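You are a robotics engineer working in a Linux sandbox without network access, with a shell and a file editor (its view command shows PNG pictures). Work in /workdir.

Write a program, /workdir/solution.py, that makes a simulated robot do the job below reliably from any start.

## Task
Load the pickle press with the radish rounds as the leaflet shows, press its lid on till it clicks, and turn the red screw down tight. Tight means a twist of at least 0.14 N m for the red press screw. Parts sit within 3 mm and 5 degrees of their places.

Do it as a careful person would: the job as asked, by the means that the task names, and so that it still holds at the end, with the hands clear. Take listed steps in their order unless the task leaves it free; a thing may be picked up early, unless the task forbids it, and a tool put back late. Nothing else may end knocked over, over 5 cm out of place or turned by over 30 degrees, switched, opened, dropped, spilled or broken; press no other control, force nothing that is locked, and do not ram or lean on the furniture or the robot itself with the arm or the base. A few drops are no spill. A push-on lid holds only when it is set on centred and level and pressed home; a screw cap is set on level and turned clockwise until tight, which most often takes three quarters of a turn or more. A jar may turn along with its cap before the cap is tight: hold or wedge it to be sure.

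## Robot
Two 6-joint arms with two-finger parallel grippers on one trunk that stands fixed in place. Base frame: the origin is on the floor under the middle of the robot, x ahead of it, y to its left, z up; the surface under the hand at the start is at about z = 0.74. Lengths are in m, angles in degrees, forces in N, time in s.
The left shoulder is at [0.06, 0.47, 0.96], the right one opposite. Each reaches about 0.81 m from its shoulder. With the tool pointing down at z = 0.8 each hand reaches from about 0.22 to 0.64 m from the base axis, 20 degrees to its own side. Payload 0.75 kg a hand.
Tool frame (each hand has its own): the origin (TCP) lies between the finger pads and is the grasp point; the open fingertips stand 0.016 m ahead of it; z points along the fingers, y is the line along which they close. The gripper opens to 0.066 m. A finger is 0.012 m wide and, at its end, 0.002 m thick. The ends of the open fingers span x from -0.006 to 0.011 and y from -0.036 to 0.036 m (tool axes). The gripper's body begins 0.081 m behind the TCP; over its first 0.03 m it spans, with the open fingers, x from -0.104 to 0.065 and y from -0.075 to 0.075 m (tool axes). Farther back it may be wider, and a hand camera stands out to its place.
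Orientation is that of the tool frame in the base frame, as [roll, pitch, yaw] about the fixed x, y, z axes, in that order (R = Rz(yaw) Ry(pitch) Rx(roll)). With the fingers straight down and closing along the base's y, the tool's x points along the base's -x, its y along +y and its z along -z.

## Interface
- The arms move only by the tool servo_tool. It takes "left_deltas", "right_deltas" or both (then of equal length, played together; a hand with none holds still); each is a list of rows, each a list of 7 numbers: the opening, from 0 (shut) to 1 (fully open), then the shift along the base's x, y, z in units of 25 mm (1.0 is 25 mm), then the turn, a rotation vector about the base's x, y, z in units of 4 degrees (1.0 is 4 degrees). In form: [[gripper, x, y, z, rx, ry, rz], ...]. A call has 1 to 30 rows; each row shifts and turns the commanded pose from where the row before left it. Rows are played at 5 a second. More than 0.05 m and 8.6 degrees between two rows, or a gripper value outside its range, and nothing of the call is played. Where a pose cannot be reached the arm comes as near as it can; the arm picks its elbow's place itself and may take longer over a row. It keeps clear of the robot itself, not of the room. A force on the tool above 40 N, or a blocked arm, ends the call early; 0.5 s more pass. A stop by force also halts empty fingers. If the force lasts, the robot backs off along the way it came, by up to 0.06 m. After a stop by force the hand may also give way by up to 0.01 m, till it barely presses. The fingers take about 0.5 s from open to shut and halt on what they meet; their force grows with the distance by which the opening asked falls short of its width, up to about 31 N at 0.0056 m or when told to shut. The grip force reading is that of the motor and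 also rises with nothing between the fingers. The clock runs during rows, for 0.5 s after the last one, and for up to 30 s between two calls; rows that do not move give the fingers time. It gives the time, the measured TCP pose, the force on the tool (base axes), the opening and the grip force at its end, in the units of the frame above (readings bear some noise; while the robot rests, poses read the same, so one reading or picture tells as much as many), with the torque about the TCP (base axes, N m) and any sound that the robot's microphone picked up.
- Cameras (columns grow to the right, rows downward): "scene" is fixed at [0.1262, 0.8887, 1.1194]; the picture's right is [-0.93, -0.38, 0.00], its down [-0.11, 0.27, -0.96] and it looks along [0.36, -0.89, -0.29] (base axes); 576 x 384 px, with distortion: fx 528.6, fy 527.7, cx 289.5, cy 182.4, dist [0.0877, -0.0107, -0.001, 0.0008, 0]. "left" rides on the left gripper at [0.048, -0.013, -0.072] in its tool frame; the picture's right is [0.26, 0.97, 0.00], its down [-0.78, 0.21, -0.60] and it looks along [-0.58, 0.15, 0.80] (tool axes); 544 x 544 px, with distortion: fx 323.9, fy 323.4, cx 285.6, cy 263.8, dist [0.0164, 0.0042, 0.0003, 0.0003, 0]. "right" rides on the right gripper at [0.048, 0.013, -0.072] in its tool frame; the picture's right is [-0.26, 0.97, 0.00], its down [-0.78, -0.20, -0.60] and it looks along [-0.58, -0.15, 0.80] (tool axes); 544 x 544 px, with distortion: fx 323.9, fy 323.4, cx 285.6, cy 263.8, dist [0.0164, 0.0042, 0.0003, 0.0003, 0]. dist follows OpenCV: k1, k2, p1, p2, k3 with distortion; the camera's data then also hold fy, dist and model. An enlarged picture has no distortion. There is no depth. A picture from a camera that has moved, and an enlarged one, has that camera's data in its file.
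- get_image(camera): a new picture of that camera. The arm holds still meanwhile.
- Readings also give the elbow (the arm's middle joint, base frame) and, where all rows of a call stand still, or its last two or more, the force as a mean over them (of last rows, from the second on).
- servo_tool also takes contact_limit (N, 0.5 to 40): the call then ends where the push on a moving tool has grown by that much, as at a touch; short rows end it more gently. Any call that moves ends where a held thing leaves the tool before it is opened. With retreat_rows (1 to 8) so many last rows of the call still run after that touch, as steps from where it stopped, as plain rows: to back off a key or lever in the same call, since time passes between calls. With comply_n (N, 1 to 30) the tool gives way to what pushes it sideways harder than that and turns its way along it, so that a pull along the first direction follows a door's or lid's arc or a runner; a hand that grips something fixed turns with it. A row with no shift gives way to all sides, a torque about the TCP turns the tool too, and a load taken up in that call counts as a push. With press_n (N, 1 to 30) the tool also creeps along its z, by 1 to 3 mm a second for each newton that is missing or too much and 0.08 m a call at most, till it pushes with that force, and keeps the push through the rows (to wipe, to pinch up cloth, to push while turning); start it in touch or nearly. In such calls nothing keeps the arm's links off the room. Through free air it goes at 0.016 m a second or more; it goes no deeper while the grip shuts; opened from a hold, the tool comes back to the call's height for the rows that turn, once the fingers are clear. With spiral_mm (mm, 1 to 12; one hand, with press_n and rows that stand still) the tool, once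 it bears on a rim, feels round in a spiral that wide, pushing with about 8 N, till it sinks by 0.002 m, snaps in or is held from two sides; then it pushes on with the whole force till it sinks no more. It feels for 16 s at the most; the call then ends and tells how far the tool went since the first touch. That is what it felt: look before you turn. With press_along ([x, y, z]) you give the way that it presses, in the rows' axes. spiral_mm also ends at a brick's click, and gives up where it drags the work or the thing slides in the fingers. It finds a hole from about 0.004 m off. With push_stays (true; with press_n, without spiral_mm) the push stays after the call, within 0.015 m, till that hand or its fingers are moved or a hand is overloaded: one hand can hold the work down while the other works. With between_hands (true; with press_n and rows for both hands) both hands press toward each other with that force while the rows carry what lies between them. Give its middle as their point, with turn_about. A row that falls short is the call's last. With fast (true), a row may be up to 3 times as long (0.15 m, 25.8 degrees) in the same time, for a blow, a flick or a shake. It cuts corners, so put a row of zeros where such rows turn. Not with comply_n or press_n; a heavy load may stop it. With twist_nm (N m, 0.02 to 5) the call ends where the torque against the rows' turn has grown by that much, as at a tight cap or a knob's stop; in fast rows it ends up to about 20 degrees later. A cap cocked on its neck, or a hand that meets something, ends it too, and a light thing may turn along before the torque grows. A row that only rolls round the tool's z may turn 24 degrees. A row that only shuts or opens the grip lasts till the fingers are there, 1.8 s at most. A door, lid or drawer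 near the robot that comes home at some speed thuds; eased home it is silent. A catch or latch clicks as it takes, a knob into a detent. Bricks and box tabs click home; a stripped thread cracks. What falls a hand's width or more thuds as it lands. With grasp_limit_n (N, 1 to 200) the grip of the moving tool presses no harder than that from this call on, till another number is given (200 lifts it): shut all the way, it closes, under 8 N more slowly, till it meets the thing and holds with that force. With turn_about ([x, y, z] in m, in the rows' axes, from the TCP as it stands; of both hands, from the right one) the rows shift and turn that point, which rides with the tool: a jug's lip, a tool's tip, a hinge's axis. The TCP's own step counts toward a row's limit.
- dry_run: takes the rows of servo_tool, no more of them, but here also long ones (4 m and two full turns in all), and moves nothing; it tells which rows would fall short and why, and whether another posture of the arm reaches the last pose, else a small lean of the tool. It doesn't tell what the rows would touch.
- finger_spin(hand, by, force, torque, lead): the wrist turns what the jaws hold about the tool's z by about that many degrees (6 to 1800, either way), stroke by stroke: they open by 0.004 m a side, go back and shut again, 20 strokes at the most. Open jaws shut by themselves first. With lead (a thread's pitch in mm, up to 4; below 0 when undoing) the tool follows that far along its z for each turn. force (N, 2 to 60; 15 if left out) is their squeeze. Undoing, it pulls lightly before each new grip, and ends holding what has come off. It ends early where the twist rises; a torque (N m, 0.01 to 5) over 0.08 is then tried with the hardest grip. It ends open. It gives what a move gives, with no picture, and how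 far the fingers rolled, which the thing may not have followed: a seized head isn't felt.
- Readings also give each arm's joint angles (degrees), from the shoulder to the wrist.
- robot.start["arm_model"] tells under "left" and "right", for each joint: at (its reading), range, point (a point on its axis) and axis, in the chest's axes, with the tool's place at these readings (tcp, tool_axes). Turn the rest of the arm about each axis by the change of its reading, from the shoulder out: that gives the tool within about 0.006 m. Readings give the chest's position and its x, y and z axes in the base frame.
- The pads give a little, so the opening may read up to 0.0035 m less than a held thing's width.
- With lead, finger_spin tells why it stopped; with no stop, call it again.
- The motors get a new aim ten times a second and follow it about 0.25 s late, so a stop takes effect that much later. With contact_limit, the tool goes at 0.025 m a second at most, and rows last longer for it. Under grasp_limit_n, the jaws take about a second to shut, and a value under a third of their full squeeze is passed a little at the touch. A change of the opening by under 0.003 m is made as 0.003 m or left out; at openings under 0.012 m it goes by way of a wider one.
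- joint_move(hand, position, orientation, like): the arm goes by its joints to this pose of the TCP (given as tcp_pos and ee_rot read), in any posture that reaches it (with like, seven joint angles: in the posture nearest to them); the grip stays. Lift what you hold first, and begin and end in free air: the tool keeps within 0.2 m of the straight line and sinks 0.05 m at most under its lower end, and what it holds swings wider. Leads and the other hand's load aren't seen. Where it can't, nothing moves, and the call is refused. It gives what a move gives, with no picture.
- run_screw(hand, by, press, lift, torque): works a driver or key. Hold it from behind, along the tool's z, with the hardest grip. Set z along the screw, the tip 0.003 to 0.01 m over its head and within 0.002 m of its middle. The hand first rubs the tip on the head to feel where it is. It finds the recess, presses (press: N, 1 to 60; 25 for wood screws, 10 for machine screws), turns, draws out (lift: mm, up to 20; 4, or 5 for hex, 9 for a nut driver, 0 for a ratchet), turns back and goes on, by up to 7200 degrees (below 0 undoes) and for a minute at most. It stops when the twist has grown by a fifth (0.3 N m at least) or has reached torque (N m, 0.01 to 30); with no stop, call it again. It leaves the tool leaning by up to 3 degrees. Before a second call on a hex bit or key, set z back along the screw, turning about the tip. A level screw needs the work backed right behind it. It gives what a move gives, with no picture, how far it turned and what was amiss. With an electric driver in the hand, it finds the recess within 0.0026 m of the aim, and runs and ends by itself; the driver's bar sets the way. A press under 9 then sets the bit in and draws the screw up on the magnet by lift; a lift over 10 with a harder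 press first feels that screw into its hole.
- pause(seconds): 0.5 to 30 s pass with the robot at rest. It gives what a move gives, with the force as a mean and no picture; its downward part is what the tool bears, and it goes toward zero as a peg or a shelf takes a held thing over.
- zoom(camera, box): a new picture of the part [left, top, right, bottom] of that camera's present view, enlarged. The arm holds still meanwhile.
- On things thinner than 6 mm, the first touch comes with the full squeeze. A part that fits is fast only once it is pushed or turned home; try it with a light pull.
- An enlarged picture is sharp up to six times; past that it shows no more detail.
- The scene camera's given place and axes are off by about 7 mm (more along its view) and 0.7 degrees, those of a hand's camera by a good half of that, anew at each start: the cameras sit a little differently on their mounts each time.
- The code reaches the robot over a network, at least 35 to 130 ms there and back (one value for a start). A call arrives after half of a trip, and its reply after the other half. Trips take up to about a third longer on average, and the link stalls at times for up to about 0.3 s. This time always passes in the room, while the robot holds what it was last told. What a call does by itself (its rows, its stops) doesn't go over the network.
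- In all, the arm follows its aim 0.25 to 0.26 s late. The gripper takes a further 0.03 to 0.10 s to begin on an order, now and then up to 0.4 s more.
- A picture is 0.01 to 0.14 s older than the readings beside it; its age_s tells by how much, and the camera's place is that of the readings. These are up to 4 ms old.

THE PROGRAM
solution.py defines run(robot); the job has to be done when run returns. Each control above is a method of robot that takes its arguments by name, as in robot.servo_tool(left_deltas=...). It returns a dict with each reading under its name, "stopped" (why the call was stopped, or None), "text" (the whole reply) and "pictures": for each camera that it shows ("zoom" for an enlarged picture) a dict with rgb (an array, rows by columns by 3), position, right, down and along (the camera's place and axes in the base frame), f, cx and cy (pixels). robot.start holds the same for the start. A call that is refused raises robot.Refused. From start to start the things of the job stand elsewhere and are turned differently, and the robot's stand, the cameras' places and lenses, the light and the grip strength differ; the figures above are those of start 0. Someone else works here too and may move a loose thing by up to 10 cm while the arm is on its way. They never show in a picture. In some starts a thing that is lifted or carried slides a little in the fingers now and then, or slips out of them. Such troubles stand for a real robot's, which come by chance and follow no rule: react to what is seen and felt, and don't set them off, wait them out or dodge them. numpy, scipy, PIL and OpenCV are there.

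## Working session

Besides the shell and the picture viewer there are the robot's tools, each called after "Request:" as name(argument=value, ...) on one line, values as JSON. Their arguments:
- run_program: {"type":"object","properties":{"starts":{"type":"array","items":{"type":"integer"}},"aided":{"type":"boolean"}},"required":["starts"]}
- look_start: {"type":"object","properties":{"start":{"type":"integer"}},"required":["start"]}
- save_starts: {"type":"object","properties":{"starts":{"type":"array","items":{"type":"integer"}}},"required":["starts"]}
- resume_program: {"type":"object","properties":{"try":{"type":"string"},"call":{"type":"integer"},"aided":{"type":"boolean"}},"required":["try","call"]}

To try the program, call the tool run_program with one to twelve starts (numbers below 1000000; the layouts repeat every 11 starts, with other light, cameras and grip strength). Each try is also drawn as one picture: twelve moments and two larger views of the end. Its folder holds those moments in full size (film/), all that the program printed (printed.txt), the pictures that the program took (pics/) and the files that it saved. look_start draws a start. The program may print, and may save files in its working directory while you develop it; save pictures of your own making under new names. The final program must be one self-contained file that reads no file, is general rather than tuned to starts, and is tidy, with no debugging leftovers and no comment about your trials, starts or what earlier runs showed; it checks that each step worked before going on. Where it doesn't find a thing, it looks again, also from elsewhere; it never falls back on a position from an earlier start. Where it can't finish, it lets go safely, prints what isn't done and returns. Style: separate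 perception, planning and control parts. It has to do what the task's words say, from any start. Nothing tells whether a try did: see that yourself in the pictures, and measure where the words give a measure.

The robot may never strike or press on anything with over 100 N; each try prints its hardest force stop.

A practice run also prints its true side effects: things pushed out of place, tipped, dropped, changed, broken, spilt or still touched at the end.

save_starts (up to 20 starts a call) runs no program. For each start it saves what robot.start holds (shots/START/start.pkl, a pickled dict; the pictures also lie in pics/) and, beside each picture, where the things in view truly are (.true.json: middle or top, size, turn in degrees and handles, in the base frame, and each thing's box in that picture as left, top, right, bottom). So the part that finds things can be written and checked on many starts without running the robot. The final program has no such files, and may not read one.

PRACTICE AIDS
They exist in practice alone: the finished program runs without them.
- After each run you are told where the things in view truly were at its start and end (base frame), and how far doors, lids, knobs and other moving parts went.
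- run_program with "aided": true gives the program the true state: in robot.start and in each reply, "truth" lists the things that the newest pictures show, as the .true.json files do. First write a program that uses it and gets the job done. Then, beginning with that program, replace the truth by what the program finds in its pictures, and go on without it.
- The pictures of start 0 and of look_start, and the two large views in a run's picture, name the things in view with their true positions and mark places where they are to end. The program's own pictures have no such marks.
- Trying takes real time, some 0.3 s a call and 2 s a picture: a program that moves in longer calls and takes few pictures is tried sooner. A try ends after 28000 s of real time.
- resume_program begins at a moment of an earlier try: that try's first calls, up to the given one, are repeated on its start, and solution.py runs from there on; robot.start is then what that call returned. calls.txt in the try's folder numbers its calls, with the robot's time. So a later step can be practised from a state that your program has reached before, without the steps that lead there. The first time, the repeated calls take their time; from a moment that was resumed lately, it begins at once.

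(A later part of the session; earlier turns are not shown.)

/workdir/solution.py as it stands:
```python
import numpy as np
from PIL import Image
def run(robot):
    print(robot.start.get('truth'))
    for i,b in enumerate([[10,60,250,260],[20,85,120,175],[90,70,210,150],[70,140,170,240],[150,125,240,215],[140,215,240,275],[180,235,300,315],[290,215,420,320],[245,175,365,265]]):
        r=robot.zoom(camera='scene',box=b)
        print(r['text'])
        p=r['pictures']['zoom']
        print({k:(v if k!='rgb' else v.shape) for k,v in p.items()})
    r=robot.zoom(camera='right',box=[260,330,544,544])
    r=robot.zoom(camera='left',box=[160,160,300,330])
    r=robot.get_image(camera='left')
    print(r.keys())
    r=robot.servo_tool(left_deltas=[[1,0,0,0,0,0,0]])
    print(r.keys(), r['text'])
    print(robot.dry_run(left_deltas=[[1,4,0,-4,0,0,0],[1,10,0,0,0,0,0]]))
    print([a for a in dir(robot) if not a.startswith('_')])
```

```bash
cd /workdir; ls -R runs | head -70; cut -c1-900 runs/002_start0/printed.txt | tail -70; cat runs/002_start0/calls.txt
```

```text
runs:
002_start0

runs/002_start0:
calls.txt
film
film.png
pics
printed.txt
solution.py

runs/002_start0/film:
00_0s.png
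01_0s.png
02_0s.png
03_0s.png
04_0s.png
05_0s.png
06_2s.png
07_2s.png
08_2s.png
09_2s.png
10_2s.png
11_2s.png

runs/002_start0/pics:
000_left.json
000_left.png
000_right.json
000_right.png
000_scene.json
000_scene.png
001_zoom.json
001_zoom.png
002_zoom.json
002_zoom.png
003_zoom.json
003_zoom.png
004_zoom.json
004_zoom.png
005_zoom.json
005_zoom.png
006_zoom.json
006_zoom.png
007_zoom.json
007_zoom.png
008_zoom.json
008_zoom.png
009_zoom.json
009_zoom.png
010_zoom.json
010_zoom.png
011_zoom.json
011_zoom.png
012_left.json
012_left.png
[{'name': 'pickle press tub', 'centre': [0.442, 0.082, 0.773], 'size': [0.116, 0.116, 0.066], 'yaw': -90.0, 'tilt': 0, 'foot_top_z': [0.74, 0.806]}, {'name': 'drain rack', 'centre': [0.31, 0.095, 0.753], 'size': [0.106, 0.106, 0.025], 'yaw': -88.0, 'tilt': 0, 'foot_top_z': [0.74, 0.765]}, {'name': 'pressure plate', 'centre': [0.314, 0.222, 0.751], 'size': [0.105, 0.105, 0.022], 'yaw': -88.0, 'tilt': 0, 'foot_top_z': [0.74, 0.762]}, {'name': 'radish round', 'centre': [0.35, -0.068, 0.755], 'size': [0.039, 0.039, 0.022], 'yaw': -105.0, 'tilt': 15, 'foot_top_z': [0.738, 0.772]}, {'name': 'radish round', 'centre': [0.576, 0.023, 0.751], 'size': [0.039, 0.039, 0.022], 'yaw': 79.0, 'tilt': 0, 'foot_top_z': [0.74, 0.762]}, {'name': 'radish round', 'centre': [0.408, -0.05, 0.759], 'size': [0.039, 0.039, 0.022], 'yaw': -90.0, 'tilt': 0, 'foot_top_z': [0.748, 0.77]}, {'name': 'radish round', 'cent
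1.92 times; it has an f, cx and cy of its own
{'position': array([0.1262, 0.8887, 1.1194]), 'right': array([-0.9267, -0.3758,  0.    ]), 'down': array([-0.1104,  0.2723, -0.9559]), 'along': array([ 0.3592, -0.8858, -0.2938]), 'f': 1017.4, 'cx': 577.6, 'cy': 234.5, 'age_s': 0.043, 'rgb': (384, 576, 3)}
4.30 times; it has an f, cx and cy of its own
{'position': array([0.1262, 0.8887, 1.1194]), 'right': array([-0.9267, -0.3758,  0.    ]), 'down': array([-0.1104,  0.2723, -0.9559]), 'along': array([ 0.3592, -0.8858, -0.2938]), 'f': 2275.4, 'cx': 1217.4, 'cy': 414.8, 'age_s': 0.103, 'rgb': (384, 576, 3)}
4.81 times; it has an f, cx and cy of its own
{'position': array([0.1262, 0.8887, 1.1194]), 'right': array([-0.9267, -0.3758,  0.    ]), 'down': array([-0.1104,  0.2723, -0.9559]), 'along': array([ 0.3592, -0.8858, -0.2938]), 'f': 2541.4, 'cx': 952.1, 'cy': 537.8, 'age_s': 0.106, 'rgb': (384, 576, 3)}
3.85 times; it has an f, cx and cy of its own
{'position': array([0.1262, 0.8887, 1.1194]), 'right': array([-0.9267, -0.3758,  0.    ]), 'down': array([-0.1104,  0.2723, -0.9559]), 'along': array([ 0.3592, -0.8858, -0.2938]), 'f': 2035.7, 'cx': 934.1, 'cy': 162.7, 'age_s': 0.099, 'rgb': (384, 576, 3)}
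4.27 times; it has an f, cx and cy of its own
{'position': array([0.1262, 0.8887, 1.1194]), 'right': array([-0.9267, -0.3758,  0.    ]), 'down': array([-0.1104,  0.2723, -0.9559]), 'along': array([ 0.3592, -0.8858, -0.2938]), 'f': 2256.4, 'cx': 689.5, 'cy': 244.8, 'age_s': 0.092, 'rgb': (384, 576, 3)}
5.81 times; it has an f, cx and cy of its own
{'position': array([0.1262, 0.8887, 1.1194]), 'right': array([-0.9267, -0.3758,  0.    ]), 'down': array([-0.1104,  0.2723, -0.9559]), 'along': array([ 0.3592, -0.8858, -0.2938]), 'f': 3069.0, 'cx': 862.5, 'cy': -171.1, 'age_s': 0.095, 'rgb': (384, 576, 3)}
4.82 times; it has an f, cx and cy of its own
{'position': array([0.1262, 0.8887, 1.1194]), 'right': array([-0.9267, -0.3758,  0.    ]), 'down': array([-0.1104,  0.2723, -0.9559]), 'along': array([ 0.3592, -0.8858, -0.2938]), 'f': 2546.7, 'cx': 525.3, 'cy': -253.1, 'age_s': 0.098, 'rgb': (384, 576, 3)}
3.67 times; it has an f, cx and cy of its own
{'position': array([0.1262, 0.8887, 1.1194]), 'right': array([-0.9267, -0.3758,  0.    ]), 'down': array([-0.1104,  0.2723, -0.9559]), 'along': array([ 0.3592, -0.8858, -0.2938]), 'f': 1940.0, 'cx': 48.9, 'cy': -119.5, 'age_s': 0.091, 'rgb': (384, 576, 3)}
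4.26 times; it has an f, cx and cy of its own
{'position': array([0.1262, 0.8887, 1.1194]), 'right': array([-0.9267, -0.3758,  0.    ]), 'down': array([-0.1104,  0.2723, -0.9559]), 'along': array([ 0.3592, -0.8858, -0.2938]), 'f': 2254.3, 'cx': 222.0, 'cy': 31.6, 'age_s': 0.084, 'rgb': (384, 576, 3)}
dict_keys(['stopped', 'text', 'taken', 'truth', 'pictures'])
dict_keys(['stopped', 'text', 'time', 'left_tcp_pos', 'left_ee_rot', 'left_force', 'left_mean force', 'left_wrist_torque', 'left_width', 'left_grip_force', 'left_joint angles', 'left_elbow', 'right_tcp_pos', 'right_ee_rot', 'right_force', 'right_mean force', 'right_wrist_torque', 'right_width', 'right_grip_force', 'right_joint angles', 'right_elbow', "left joints allow a turn about the tool's z of", 'chest position', 'chest axes', 'truth', 'pictures']) time: 1.5
left_tcp_pos: [0.3792, 0.2712, 0.9883]
left_ee_rot: [179.4, -1.1, 179.8]
left_force: [-0.9, 0.5, -0.9]
left_mean force: [-0.94, 0.47, -0.39]
left_wrist_torque: [-0.02, -0.1, 0.0]
left_width: 0.066
left_grip_force: 0.0
left_joint angles: [31.9, 5.4, 0.0, 97.1, 0.1, 78.8, 31.6]
left_elbow: [0.1341, 0.4241, 1.253]
right_tcp_pos: [0.346, -0.0602, 0.9645]
right_ee_rot: [-178.9, -0.8, -179.7]
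right_force: [0.4, 0.8, -0.5]
right_mean force: [-0.41, -0.69, -0.49]
right_wrist_torque: [0.15, 0.02, 0.0]
right_width: 0.066
right_grip_force: 0.0
right_joint angles: [55.1, 31.0, 0.0, 63.3, 0.1, 87.1, 54.7]
right_elbow: [0.178, -0.3021, 1.1868]
left joints allow a turn about the tool's z of: [200.0, -140.0]
chest position: [0.0002, -0.0, 0.9597]
chest axes: [[1.0, 0.0, 0.0], [0.0, 1.0, 0.0], [0.0, 0.0, 1.0]]
{'stopped': None, 'text': 'left hand would fall short: row 2 (row 2: the arm is stretched; short by 0.118 m and 0.0 degrees; no clear posture reaches the last pose from here)', 'left hand would fall short': 'row 2 (row 2: the arm is stretched; short by 0.118 m and 0.0 degrees; no clear posture reaches the last pose from here)', 'truth': [{'name': 'pickle press tub', 'centre': [0.442, 0.082, 0.773], 'size': [0.116, 0.116, 0.066], 'yaw': -90.0, 'tilt': 0, 'foot_top_z': [0.74, 0.806]}, {'name': 'drain rack', 'centre': [0.31, 0.095, 0.753], 'size': [0.106, 0.106, 0.025], 'yaw': -88.0, 'tilt': 0, 'foot_top_z': [0.74, 0.765]}, {'name': 'pressure plate', 'centre': [0.314, 0.222, 0.751], 'size': [0.105, 0.105, 0.022], 'yaw': -88.0, 'tilt': 0, 'foot_top_z': [0.74, 0.762]}, {'name': 'radish round', 'centre': [0.35, -0.068, 0.755], 'size': [0.039, 0.039, 0.022], 'yaw': -105.0, 'tilt': 15, 'foot_top
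['Refused', 'start']
1 0.1 s zoom
2 0.1 s zoom
3 0.2 s zoom
4 0.2 s zoom
5 0.3 s zoom
6 0.4 s zoom
7 0.4 s zoom
8 0.5 s zoom
9 0.6 s zoom
10 0.6 s zoom
11 0.7 s zoom
12 0.8 s get_image
13 1.5 s servo_tool
14 1.6 s dry_run
```

```bash
cd /workdir; cat > tmp/mont.py <<'EOF'
import sys
from PIL import Image, ImageDraw
def mont(files,out,cols=3,scale=1.0):
    ims=[Image.open(f).convert('RGB') for f in files]
    ims=[i.resize((int(i.width*scale),int(i.height*scale)),Image.LANCZOS) for i in ims]
    w=max(i.width for i in ims);h=max(i.height for i in ims)
    rows=(len(ims)+cols-1)//cols
    W=Image.new('RGB',(w*cols,h*rows))
    for k,i in enumerate(ims):
        d=ImageDraw.Draw(i); t='/'.join(files[k].split('/')[-3::2]); d.rectangle([0,0,6*len(t)+4,12],fill='black'); d.text((2,0),t,fill='yellow')
        W.paste(i,(w*(k%cols),h*(k//cols)))
    W.save(out)
if __name__=='__main__':
    mont(sys.argv[4:],sys.argv[1],int(sys.argv[2]),float(sys.argv[3]))
EOF
python3 tmp/mont.py tmp/m.png 3 1 runs/002_start0/pics/00[1-9]_zoom.png;python3 tmp/mont.py tmp/m2.png 2 1.5 runs/002_start0/pics/01[0-1]_zoom.png
```

```text
(no output)
```

View /workdir/tmp/m.png

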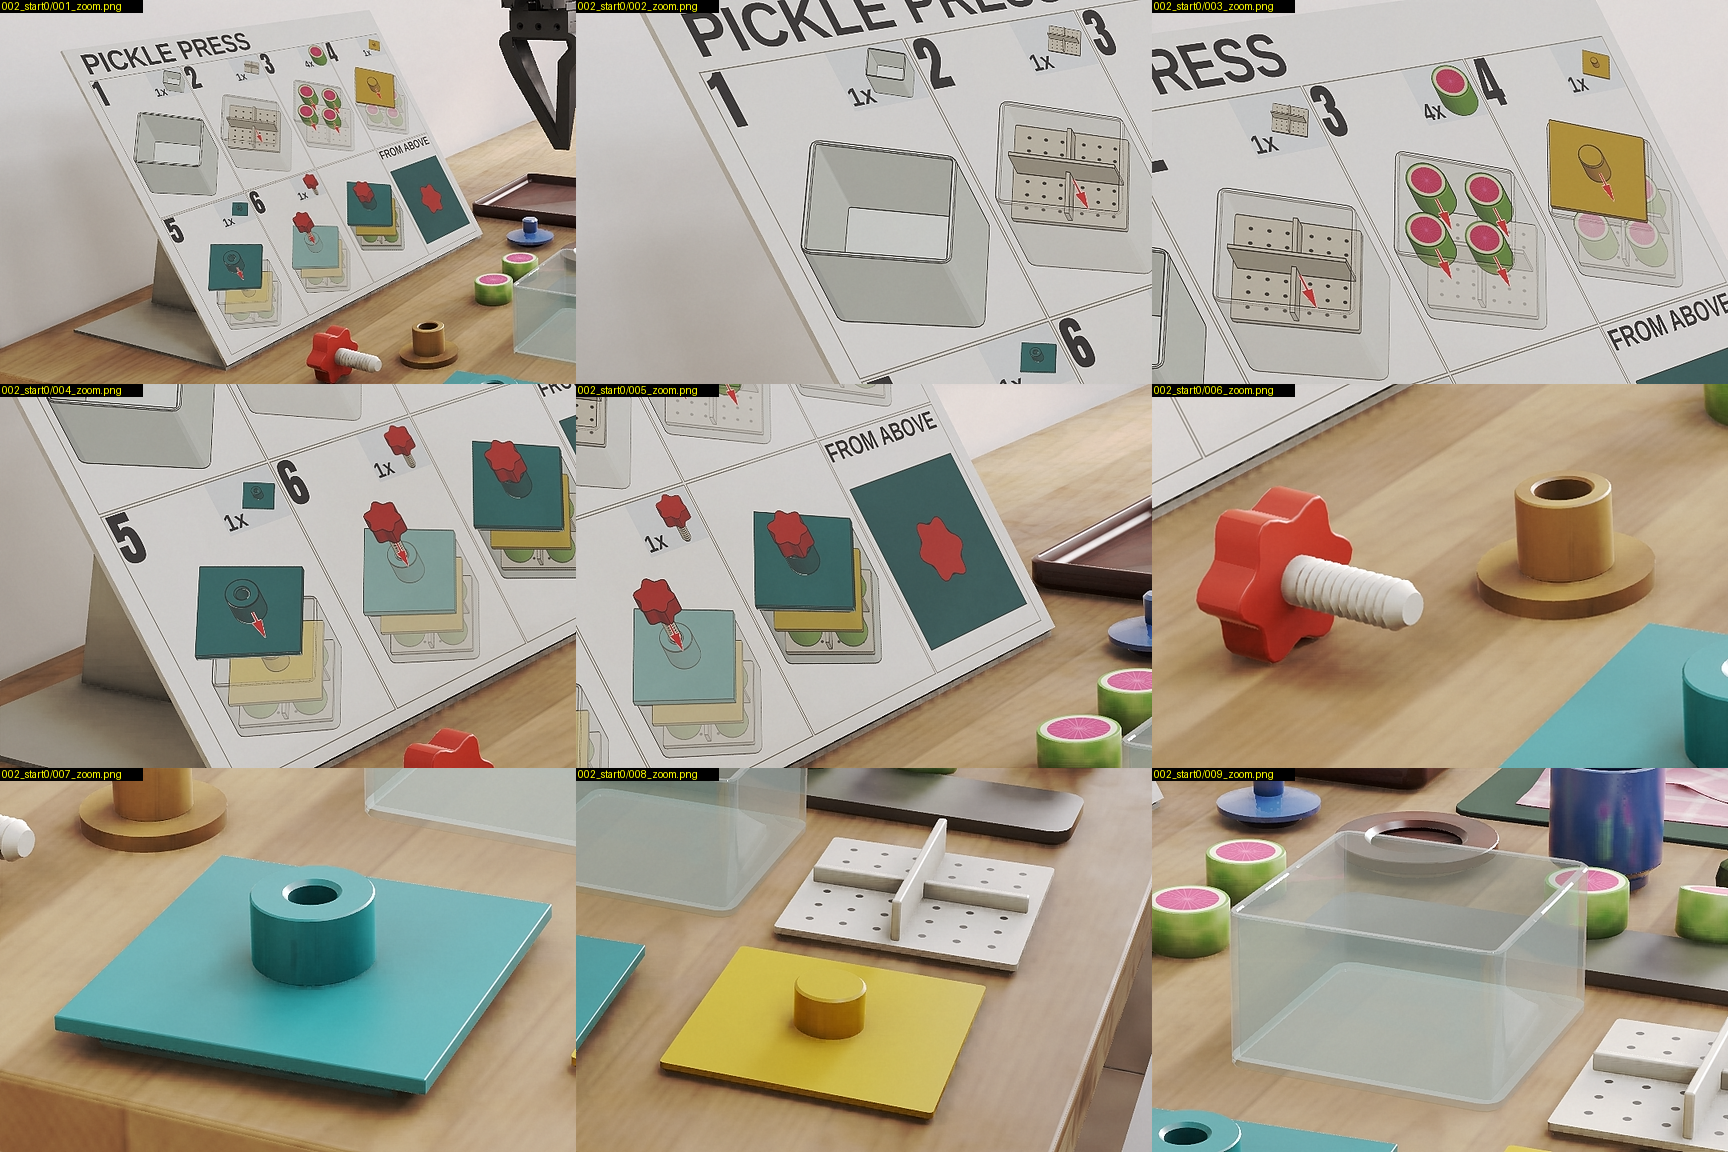

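View /workdir/tmp/m2.png

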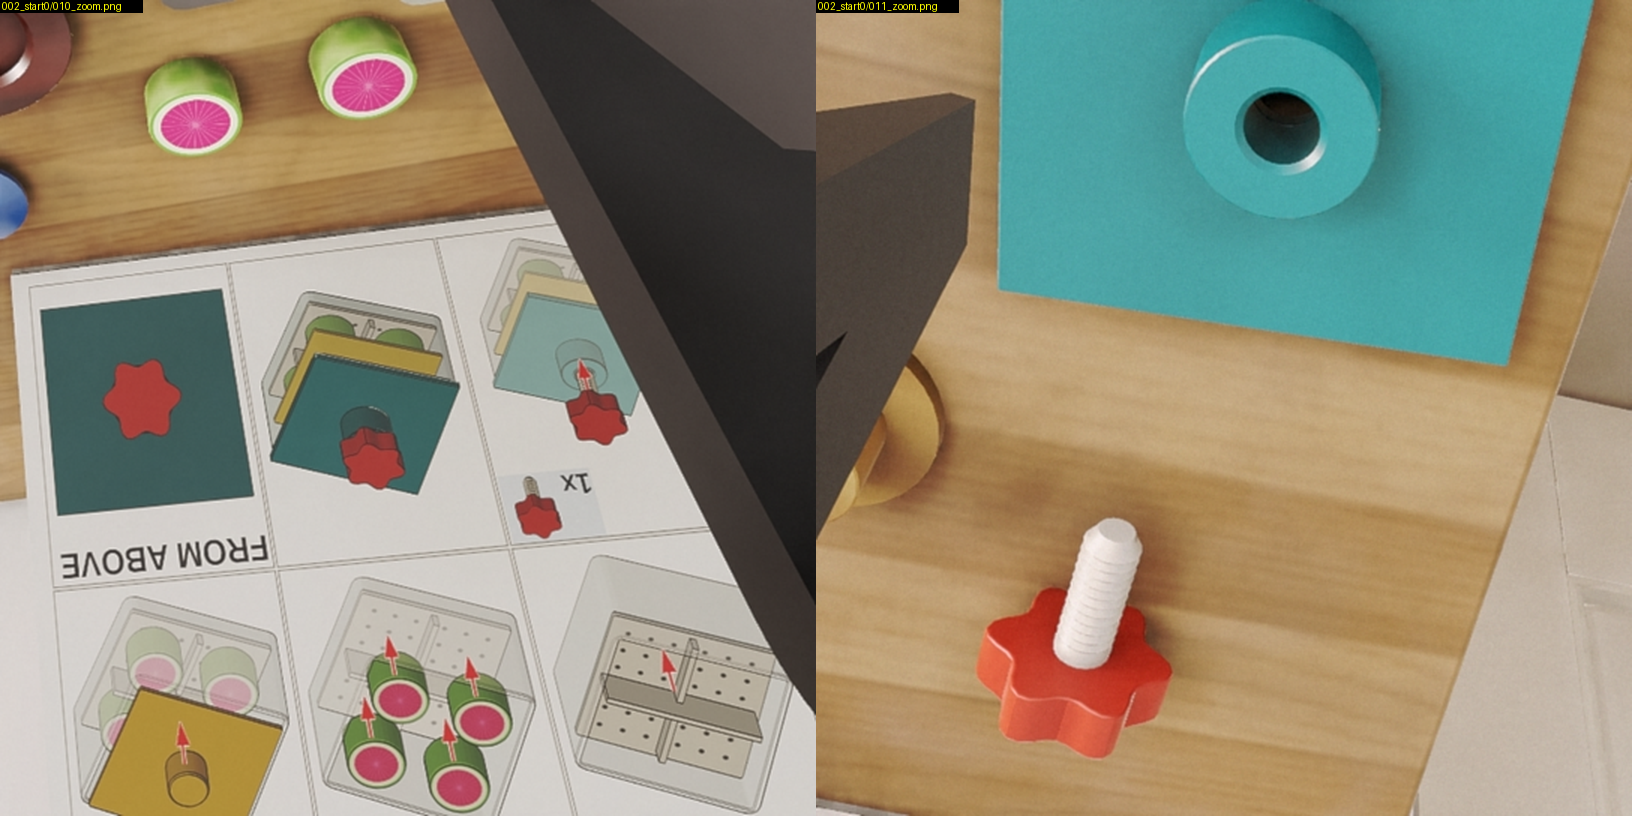

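Request:
look_start(start=7)

```text
time: 0.0
left_tcp_pos: [0.2862, 0.0395, 1.041]
left_ee_rot: [178.7, -0.7, 179.7]
left_force: [0.0, -0.3, -0.3]
left_wrist_torque: [-0.03, 0.0, 0.04]
left_width: 0.0659
left_grip_force: 0.0
left_joint angles: [62.3, 28.3, 0.0, 53.0, 0.1, 100.1, 61.9]
left_elbow: [0.151, 0.2981, 1.1959]
right_tcp_pos: [0.3361, -0.3083, 1.0292]
right_ee_rot: [-179.4, -0.9, -179.9]
right_force: [0.0, -0.4, -0.3]
right_wrist_torque: [0.03, 0.02, -0.03]
right_width: 0.0659
right_grip_force: 0.1
right_joint angles: [30.4, -6.3, 0.0, 103.2, 0.0, 84.3, 30.3]
right_elbow: [0.0818, -0.4569, 1.265]
chest position: [0.0, -0.0001, 0.96]
chest axes: [[1.0, 0.0, 0.0], [0.0, 1.0, 0.0], [0.0, 0.0, 1.0]]
pictures: runs/003_start7/pics/000_scene.png, runs/003_start7/pics/000_right.png, runs/003_start7/pics/000_left.png
```

View /workdir/runs/002_start0/film.png

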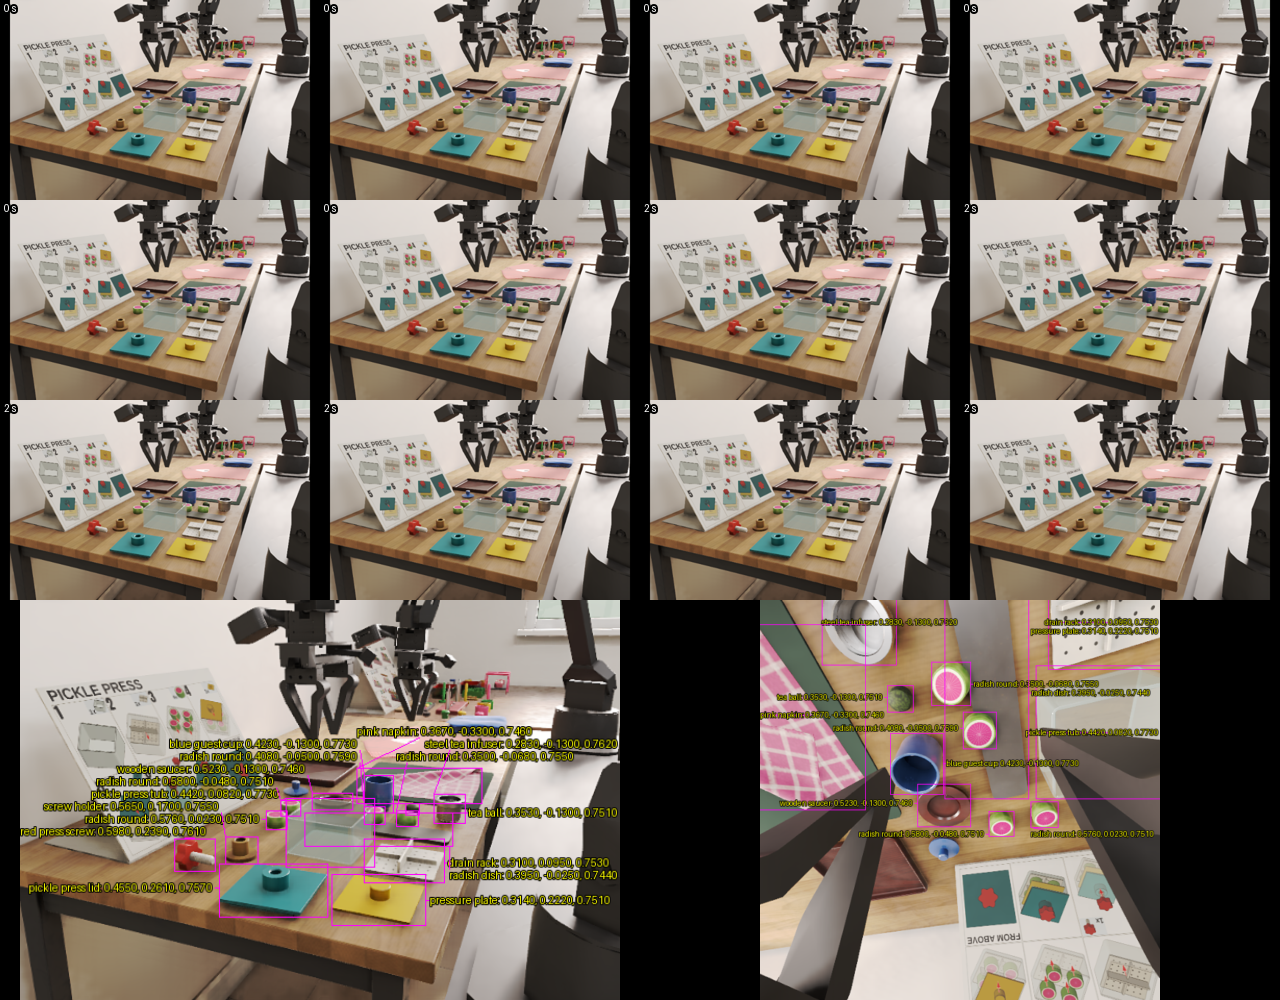

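```bash
cd /workdir; python3 tmp/mont.py tmp/m.png 3 1.1 runs/003_start7/pics/000_*.png; python3 tmp/mont.py tmp/m2.png 4 0.85 shots/{1,2,3,4,5,6}/pics/000_{right,left}.png
```

```text
(no output)
```

View /workdir/tmp/m.png

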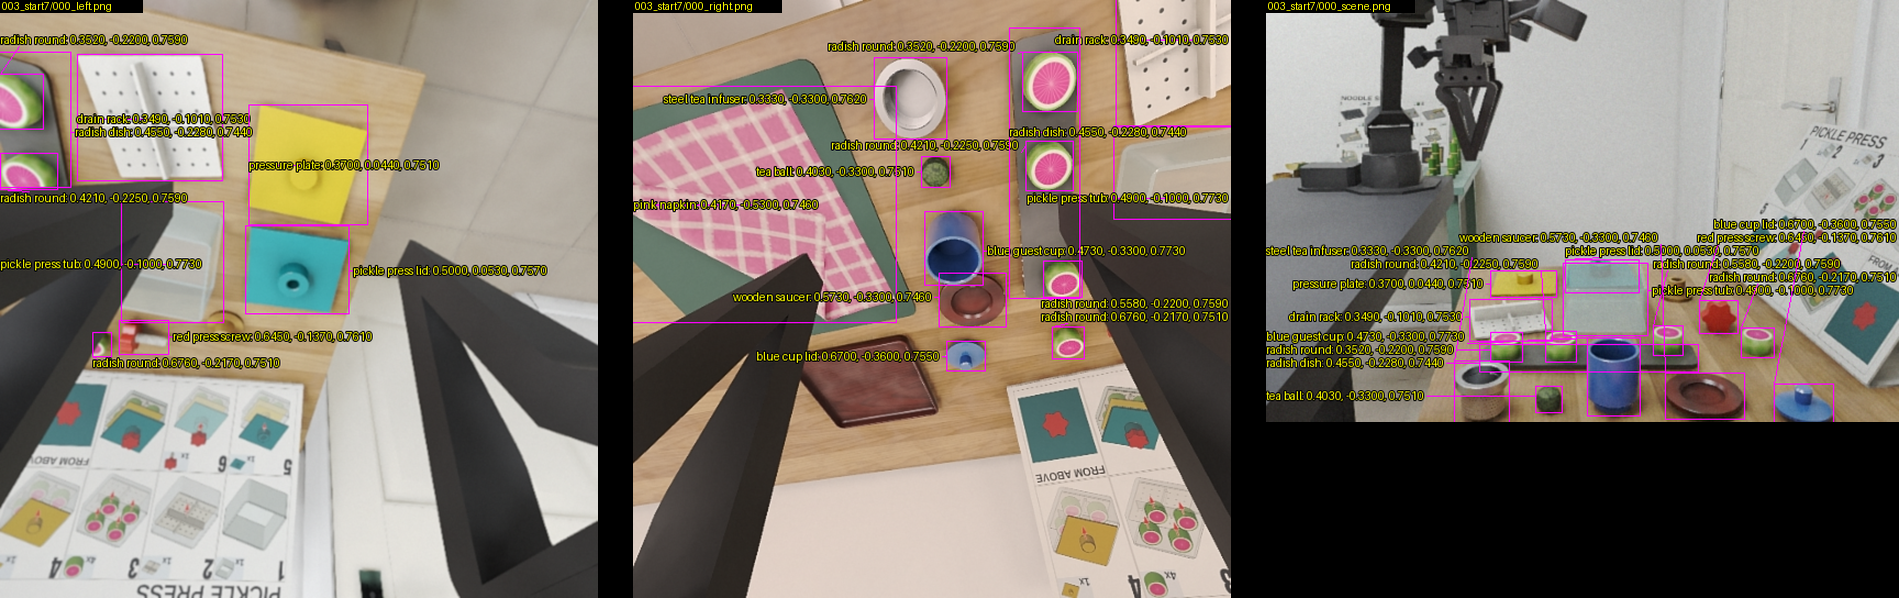

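View /workdir/tmp/m2.png

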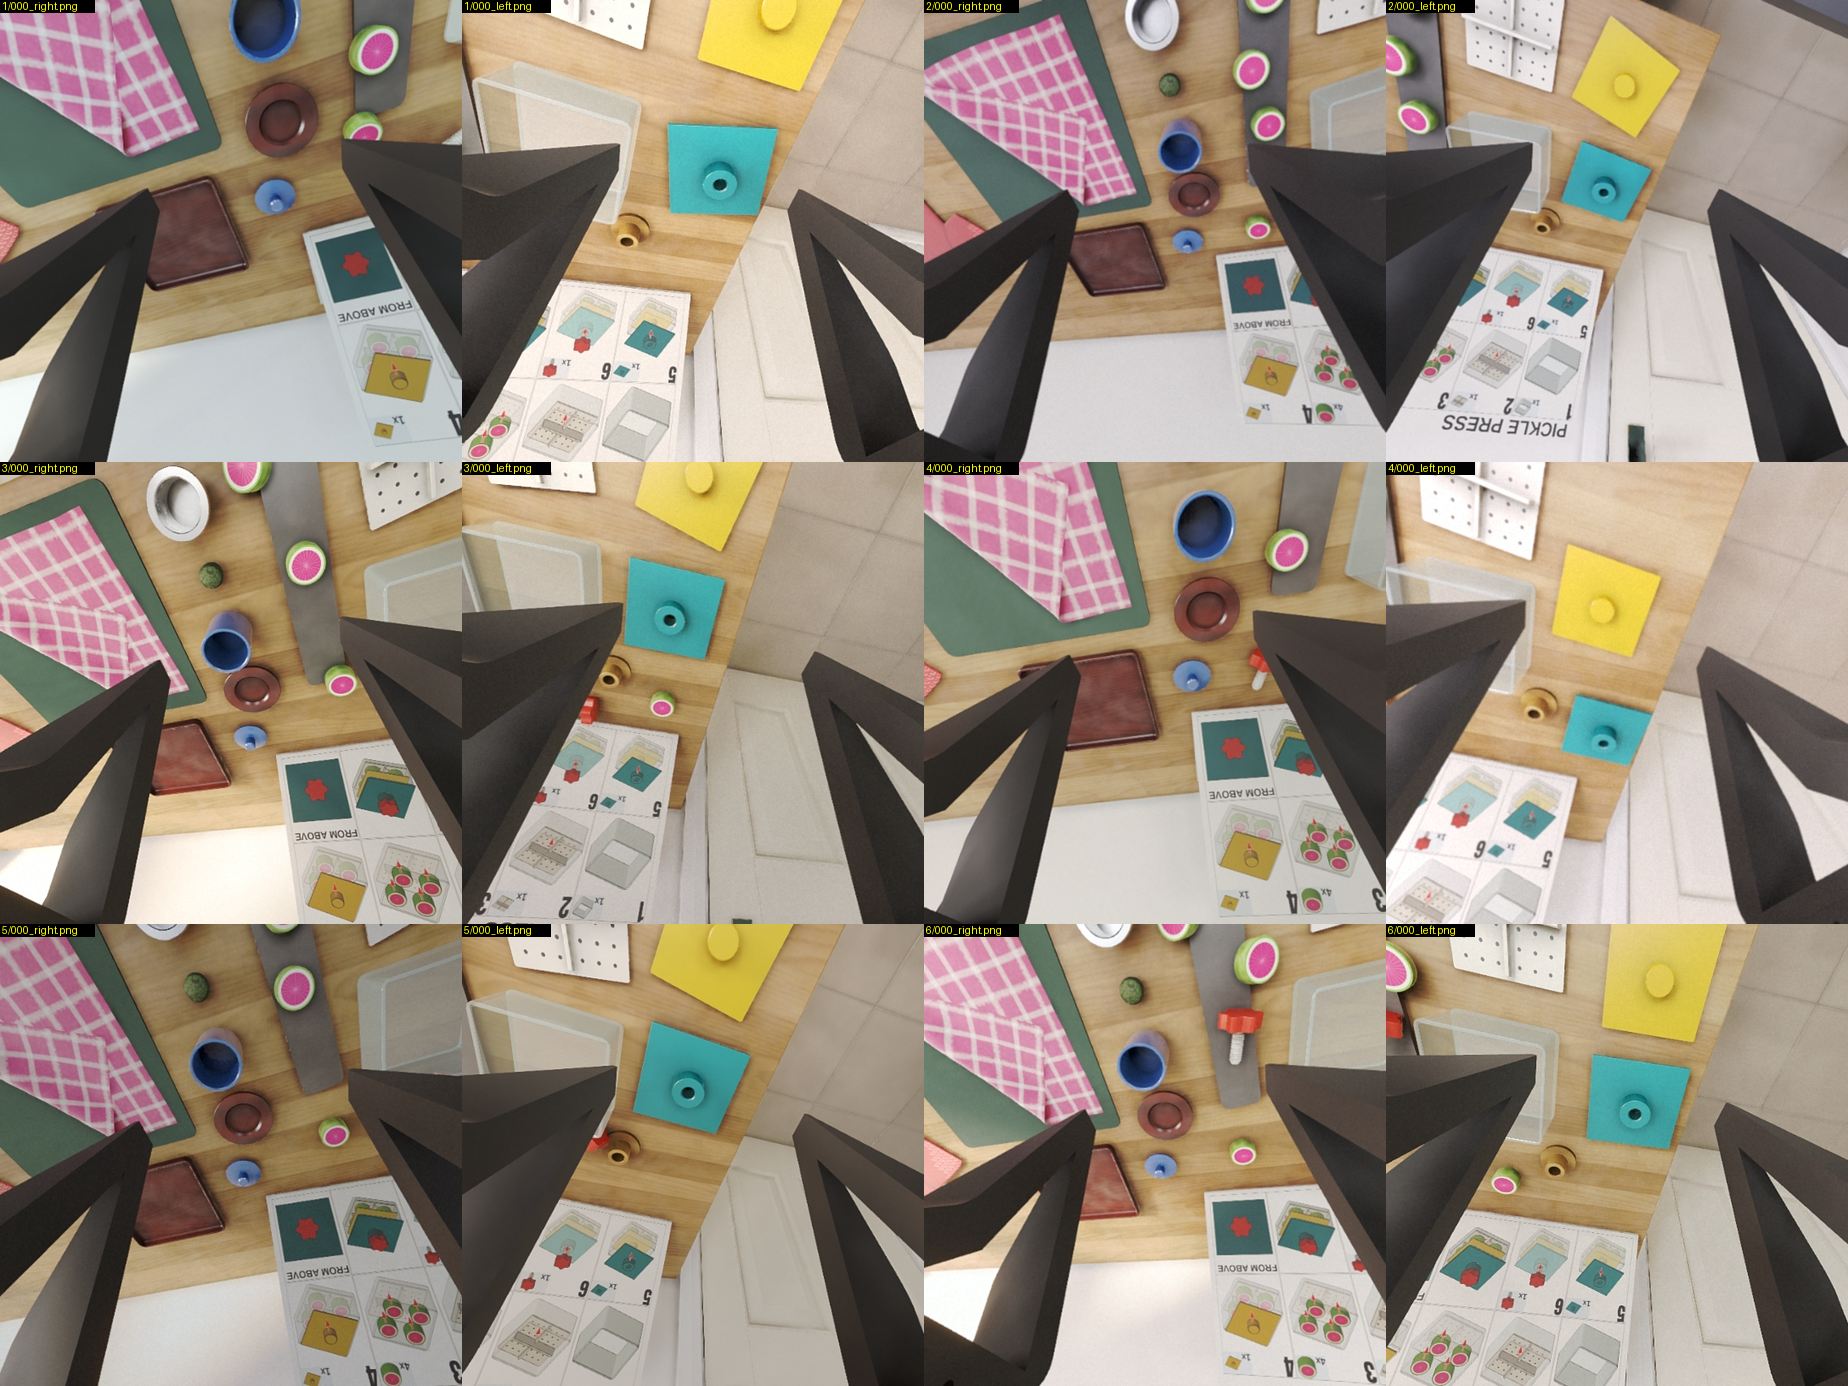

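```bash
cd /workdir; mkdir -p dev; cat > dev/explib.py <<'EOF'
import numpy as np, pickle, time
from scipy.spatial.transform import Rotation as Rot
np.set_printoptions(precision=4,suppress=True,linewidth=200)
def Rz(a): return Rot.from_euler('z',a,degrees=True).as_matrix()
def Ry(a): return Rot.from_euler('y',a,degrees=True).as_matrix()
def Rx(a): return Rot.from_euler('x',a,degrees=True).as_matrix()
def toolR(az=0,tilt=0,roll=0): return Rz(az)@Ry(180-tilt)@Rz(roll)
SH={'left':np.array([0.06,0.47,0.96]),'right':np.array([0.06,-0.47,0.96])}
def azim(side,p): d=np.array(p)-SH[side]; return np.degrees(np.arctan2(d[1],d[0]))
class X:
    def __init__(s,robot):
        s.r=robot; s.last=robot.start; s.log=[]; s.n=0
        s.cmd={h:s.pose(h) for h in SH}; s.g={h:1.0 for h in SH}
    def pose(s,h): return np.array(s.last[h+'_tcp_pos']),Rot.from_euler('xyz',s.last[h+'_ee_rot'],degrees=True).as_matrix()
    def call(s,name,tag=None,**k):
        r=getattr(s.r,name)(**k); s.n+=1
        if 'left_tcp_pos' in r: s.last=r
        e={a:b for a,b in r.items() if a!='pictures'}; e['n']=s.n; e['name']=name; e['args']=k; e['tag']=tag
        e['state']={a:b for a,b in s.last.items() if a.startswith(('left_','right_'))}
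        e['cmd']={h:(s.cmd[h][0].copy(),s.cmd[h][1].copy()) for h in SH}
        s.log.append(e)
        return r
    def save(s): pickle.dump(s.log,open('log.pkl','wb'))
    def move(s,h,p=None,R=None,g=None,step=0.03,astep=7,hold=2,verbose=True,**k):
        p0,R0=s.cmd[h]; p=p0 if p is None else np.array(p,float); R=R0 if R is None else R
        if g is not None: s.g[h]=g
        rv=Rot.from_matrix(R@R0.T).as_rotvec(degrees=True); d=p-p0
        n=int(max(1,np.ceil(np.linalg.norm(d)/step),np.ceil(np.linalg.norm(rv)/astep)))
        rows=[[s.g[h],*(d/n/0.025),*(rv/n/4)]]*n+[[s.g[h],0,0,0,0,0,0]]*hold
        s.cmd[h]=(p,R)
        for i in range(0,len(rows),30):
            r=s.call('servo_tool',**{h+'_deltas':[list(map(float,x)) for x in rows[i:i+30]]},**k)
            if r['stopped']: print('STOPPED',r['stopped']); break
        if verbose: s.show(h)
        return r
    def show(s,h):
        pm,Rm=s.pose(h); p,R=s.cmd[h]; r=s.last
        extra={a:b for a,b in r.items() if not a.startswith(('left_','right_','chest')) and a not in('text','truth','pictures','stopped','time') and 'allow' not in a}
        print(s.n,h,'cmd',p,'err mm',((pm-p)*1000).round(1),'rot',Rot.from_matrix(Rm@R.T).as_rotvec(degrees=True).round(1),'F',r[h+'_force'],'T',r[h+'_wrist_torque'],'w',r[h+'_width'],r[h+'_grip_force'],'q',r[h+'_joint angles'],extra or '')
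    def pic(s,c,tag=None): return s.call('get_image',tag,camera=c)['pictures'][c]
    def zoom(s,c,box,tag=None): return s.call('zoom',tag,camera=c,box=[int(b) for b in box])['pictures']['zoom']
EOF
cat > dev/e1.py <<'EOF'
def run(robot):
    x=X(robot)
    x.move('right',[0.25,-0.40,1.05],toolR(20))
    h='left'
    x.move(h,[0.38,0.2,0.95],toolR(0))
    for i in range(3): x.move(h)
    for ax in range(3):
        for sg in (1,1,1,1,-1,-1,-1,-1,-1,-1):
            p=x.cmd[h][0].copy(); p[ax]+=0.001*sg; x.move(h,p)
    poses=[([0.36,0.17,1.05],0,0,0),([0.42,0.17,1.05],0,-20,0),([0.40,0.17,1.0],-40,-25,0),([0.33,0.22,0.95],-40,0,0),([0.33,0.22,0.95],-40,0,-60),([0.40,0.26,0.95],-40,0,60),
           ([0.42,0.22,0.95],-40,0,120),([0.45,0.18,0.95],-40,0,165),([0.45,0.18,0.95],-40,30,165),([0.45,0.18,0.95],-40,30,90),([0.30,0.25,0.92],-40,15,0),([0.36,0.17,1.05],0,0,0),([0.36,0.12,0.9],0,0,0),([0.36,0.12,0.9],-60,0,-60),([0.44,0.14,0.93],-60,0,-120),([0.44,0.08,0.95],-60,20,-120),([0.44,0.08,0.95],-60,0,-30),([0.36,0.17,1.05],0,0,0)]
    for p,a,t,r in poses:
        x.move(h,p,toolR(a,t,r)); x.pic(h,'cal')
    x.move(h,[0.25,0.42,1.05],toolR(-20))
    h='right'
    poses=[([0.33,-0.05,1.05],20,0,0),([0.38,0.0,1.05],50,0,0),([0.33,0.0,0.95],60,0,0),([0.36,0.03,0.95],60,0,-60),([0.36,0.03,0.95],60,20,-120),([0.42,0.08,0.95],60,35,-165),([0.42,0.08,0.95],60,35,-90),([0.33,0.0,0.92],60,0,0),([0.33,0.0,0.92],60,0,50),([0.33,-0.05,1.05],20,0,0)]
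    for p,a,t,r in poses:
        x.move(h,p,toolR(a,t,r)); x.pic(h,'cal')
    x.save()
EOF
cat dev/explib.py dev/e1.py > solution.py
```

```text
(no output)
```

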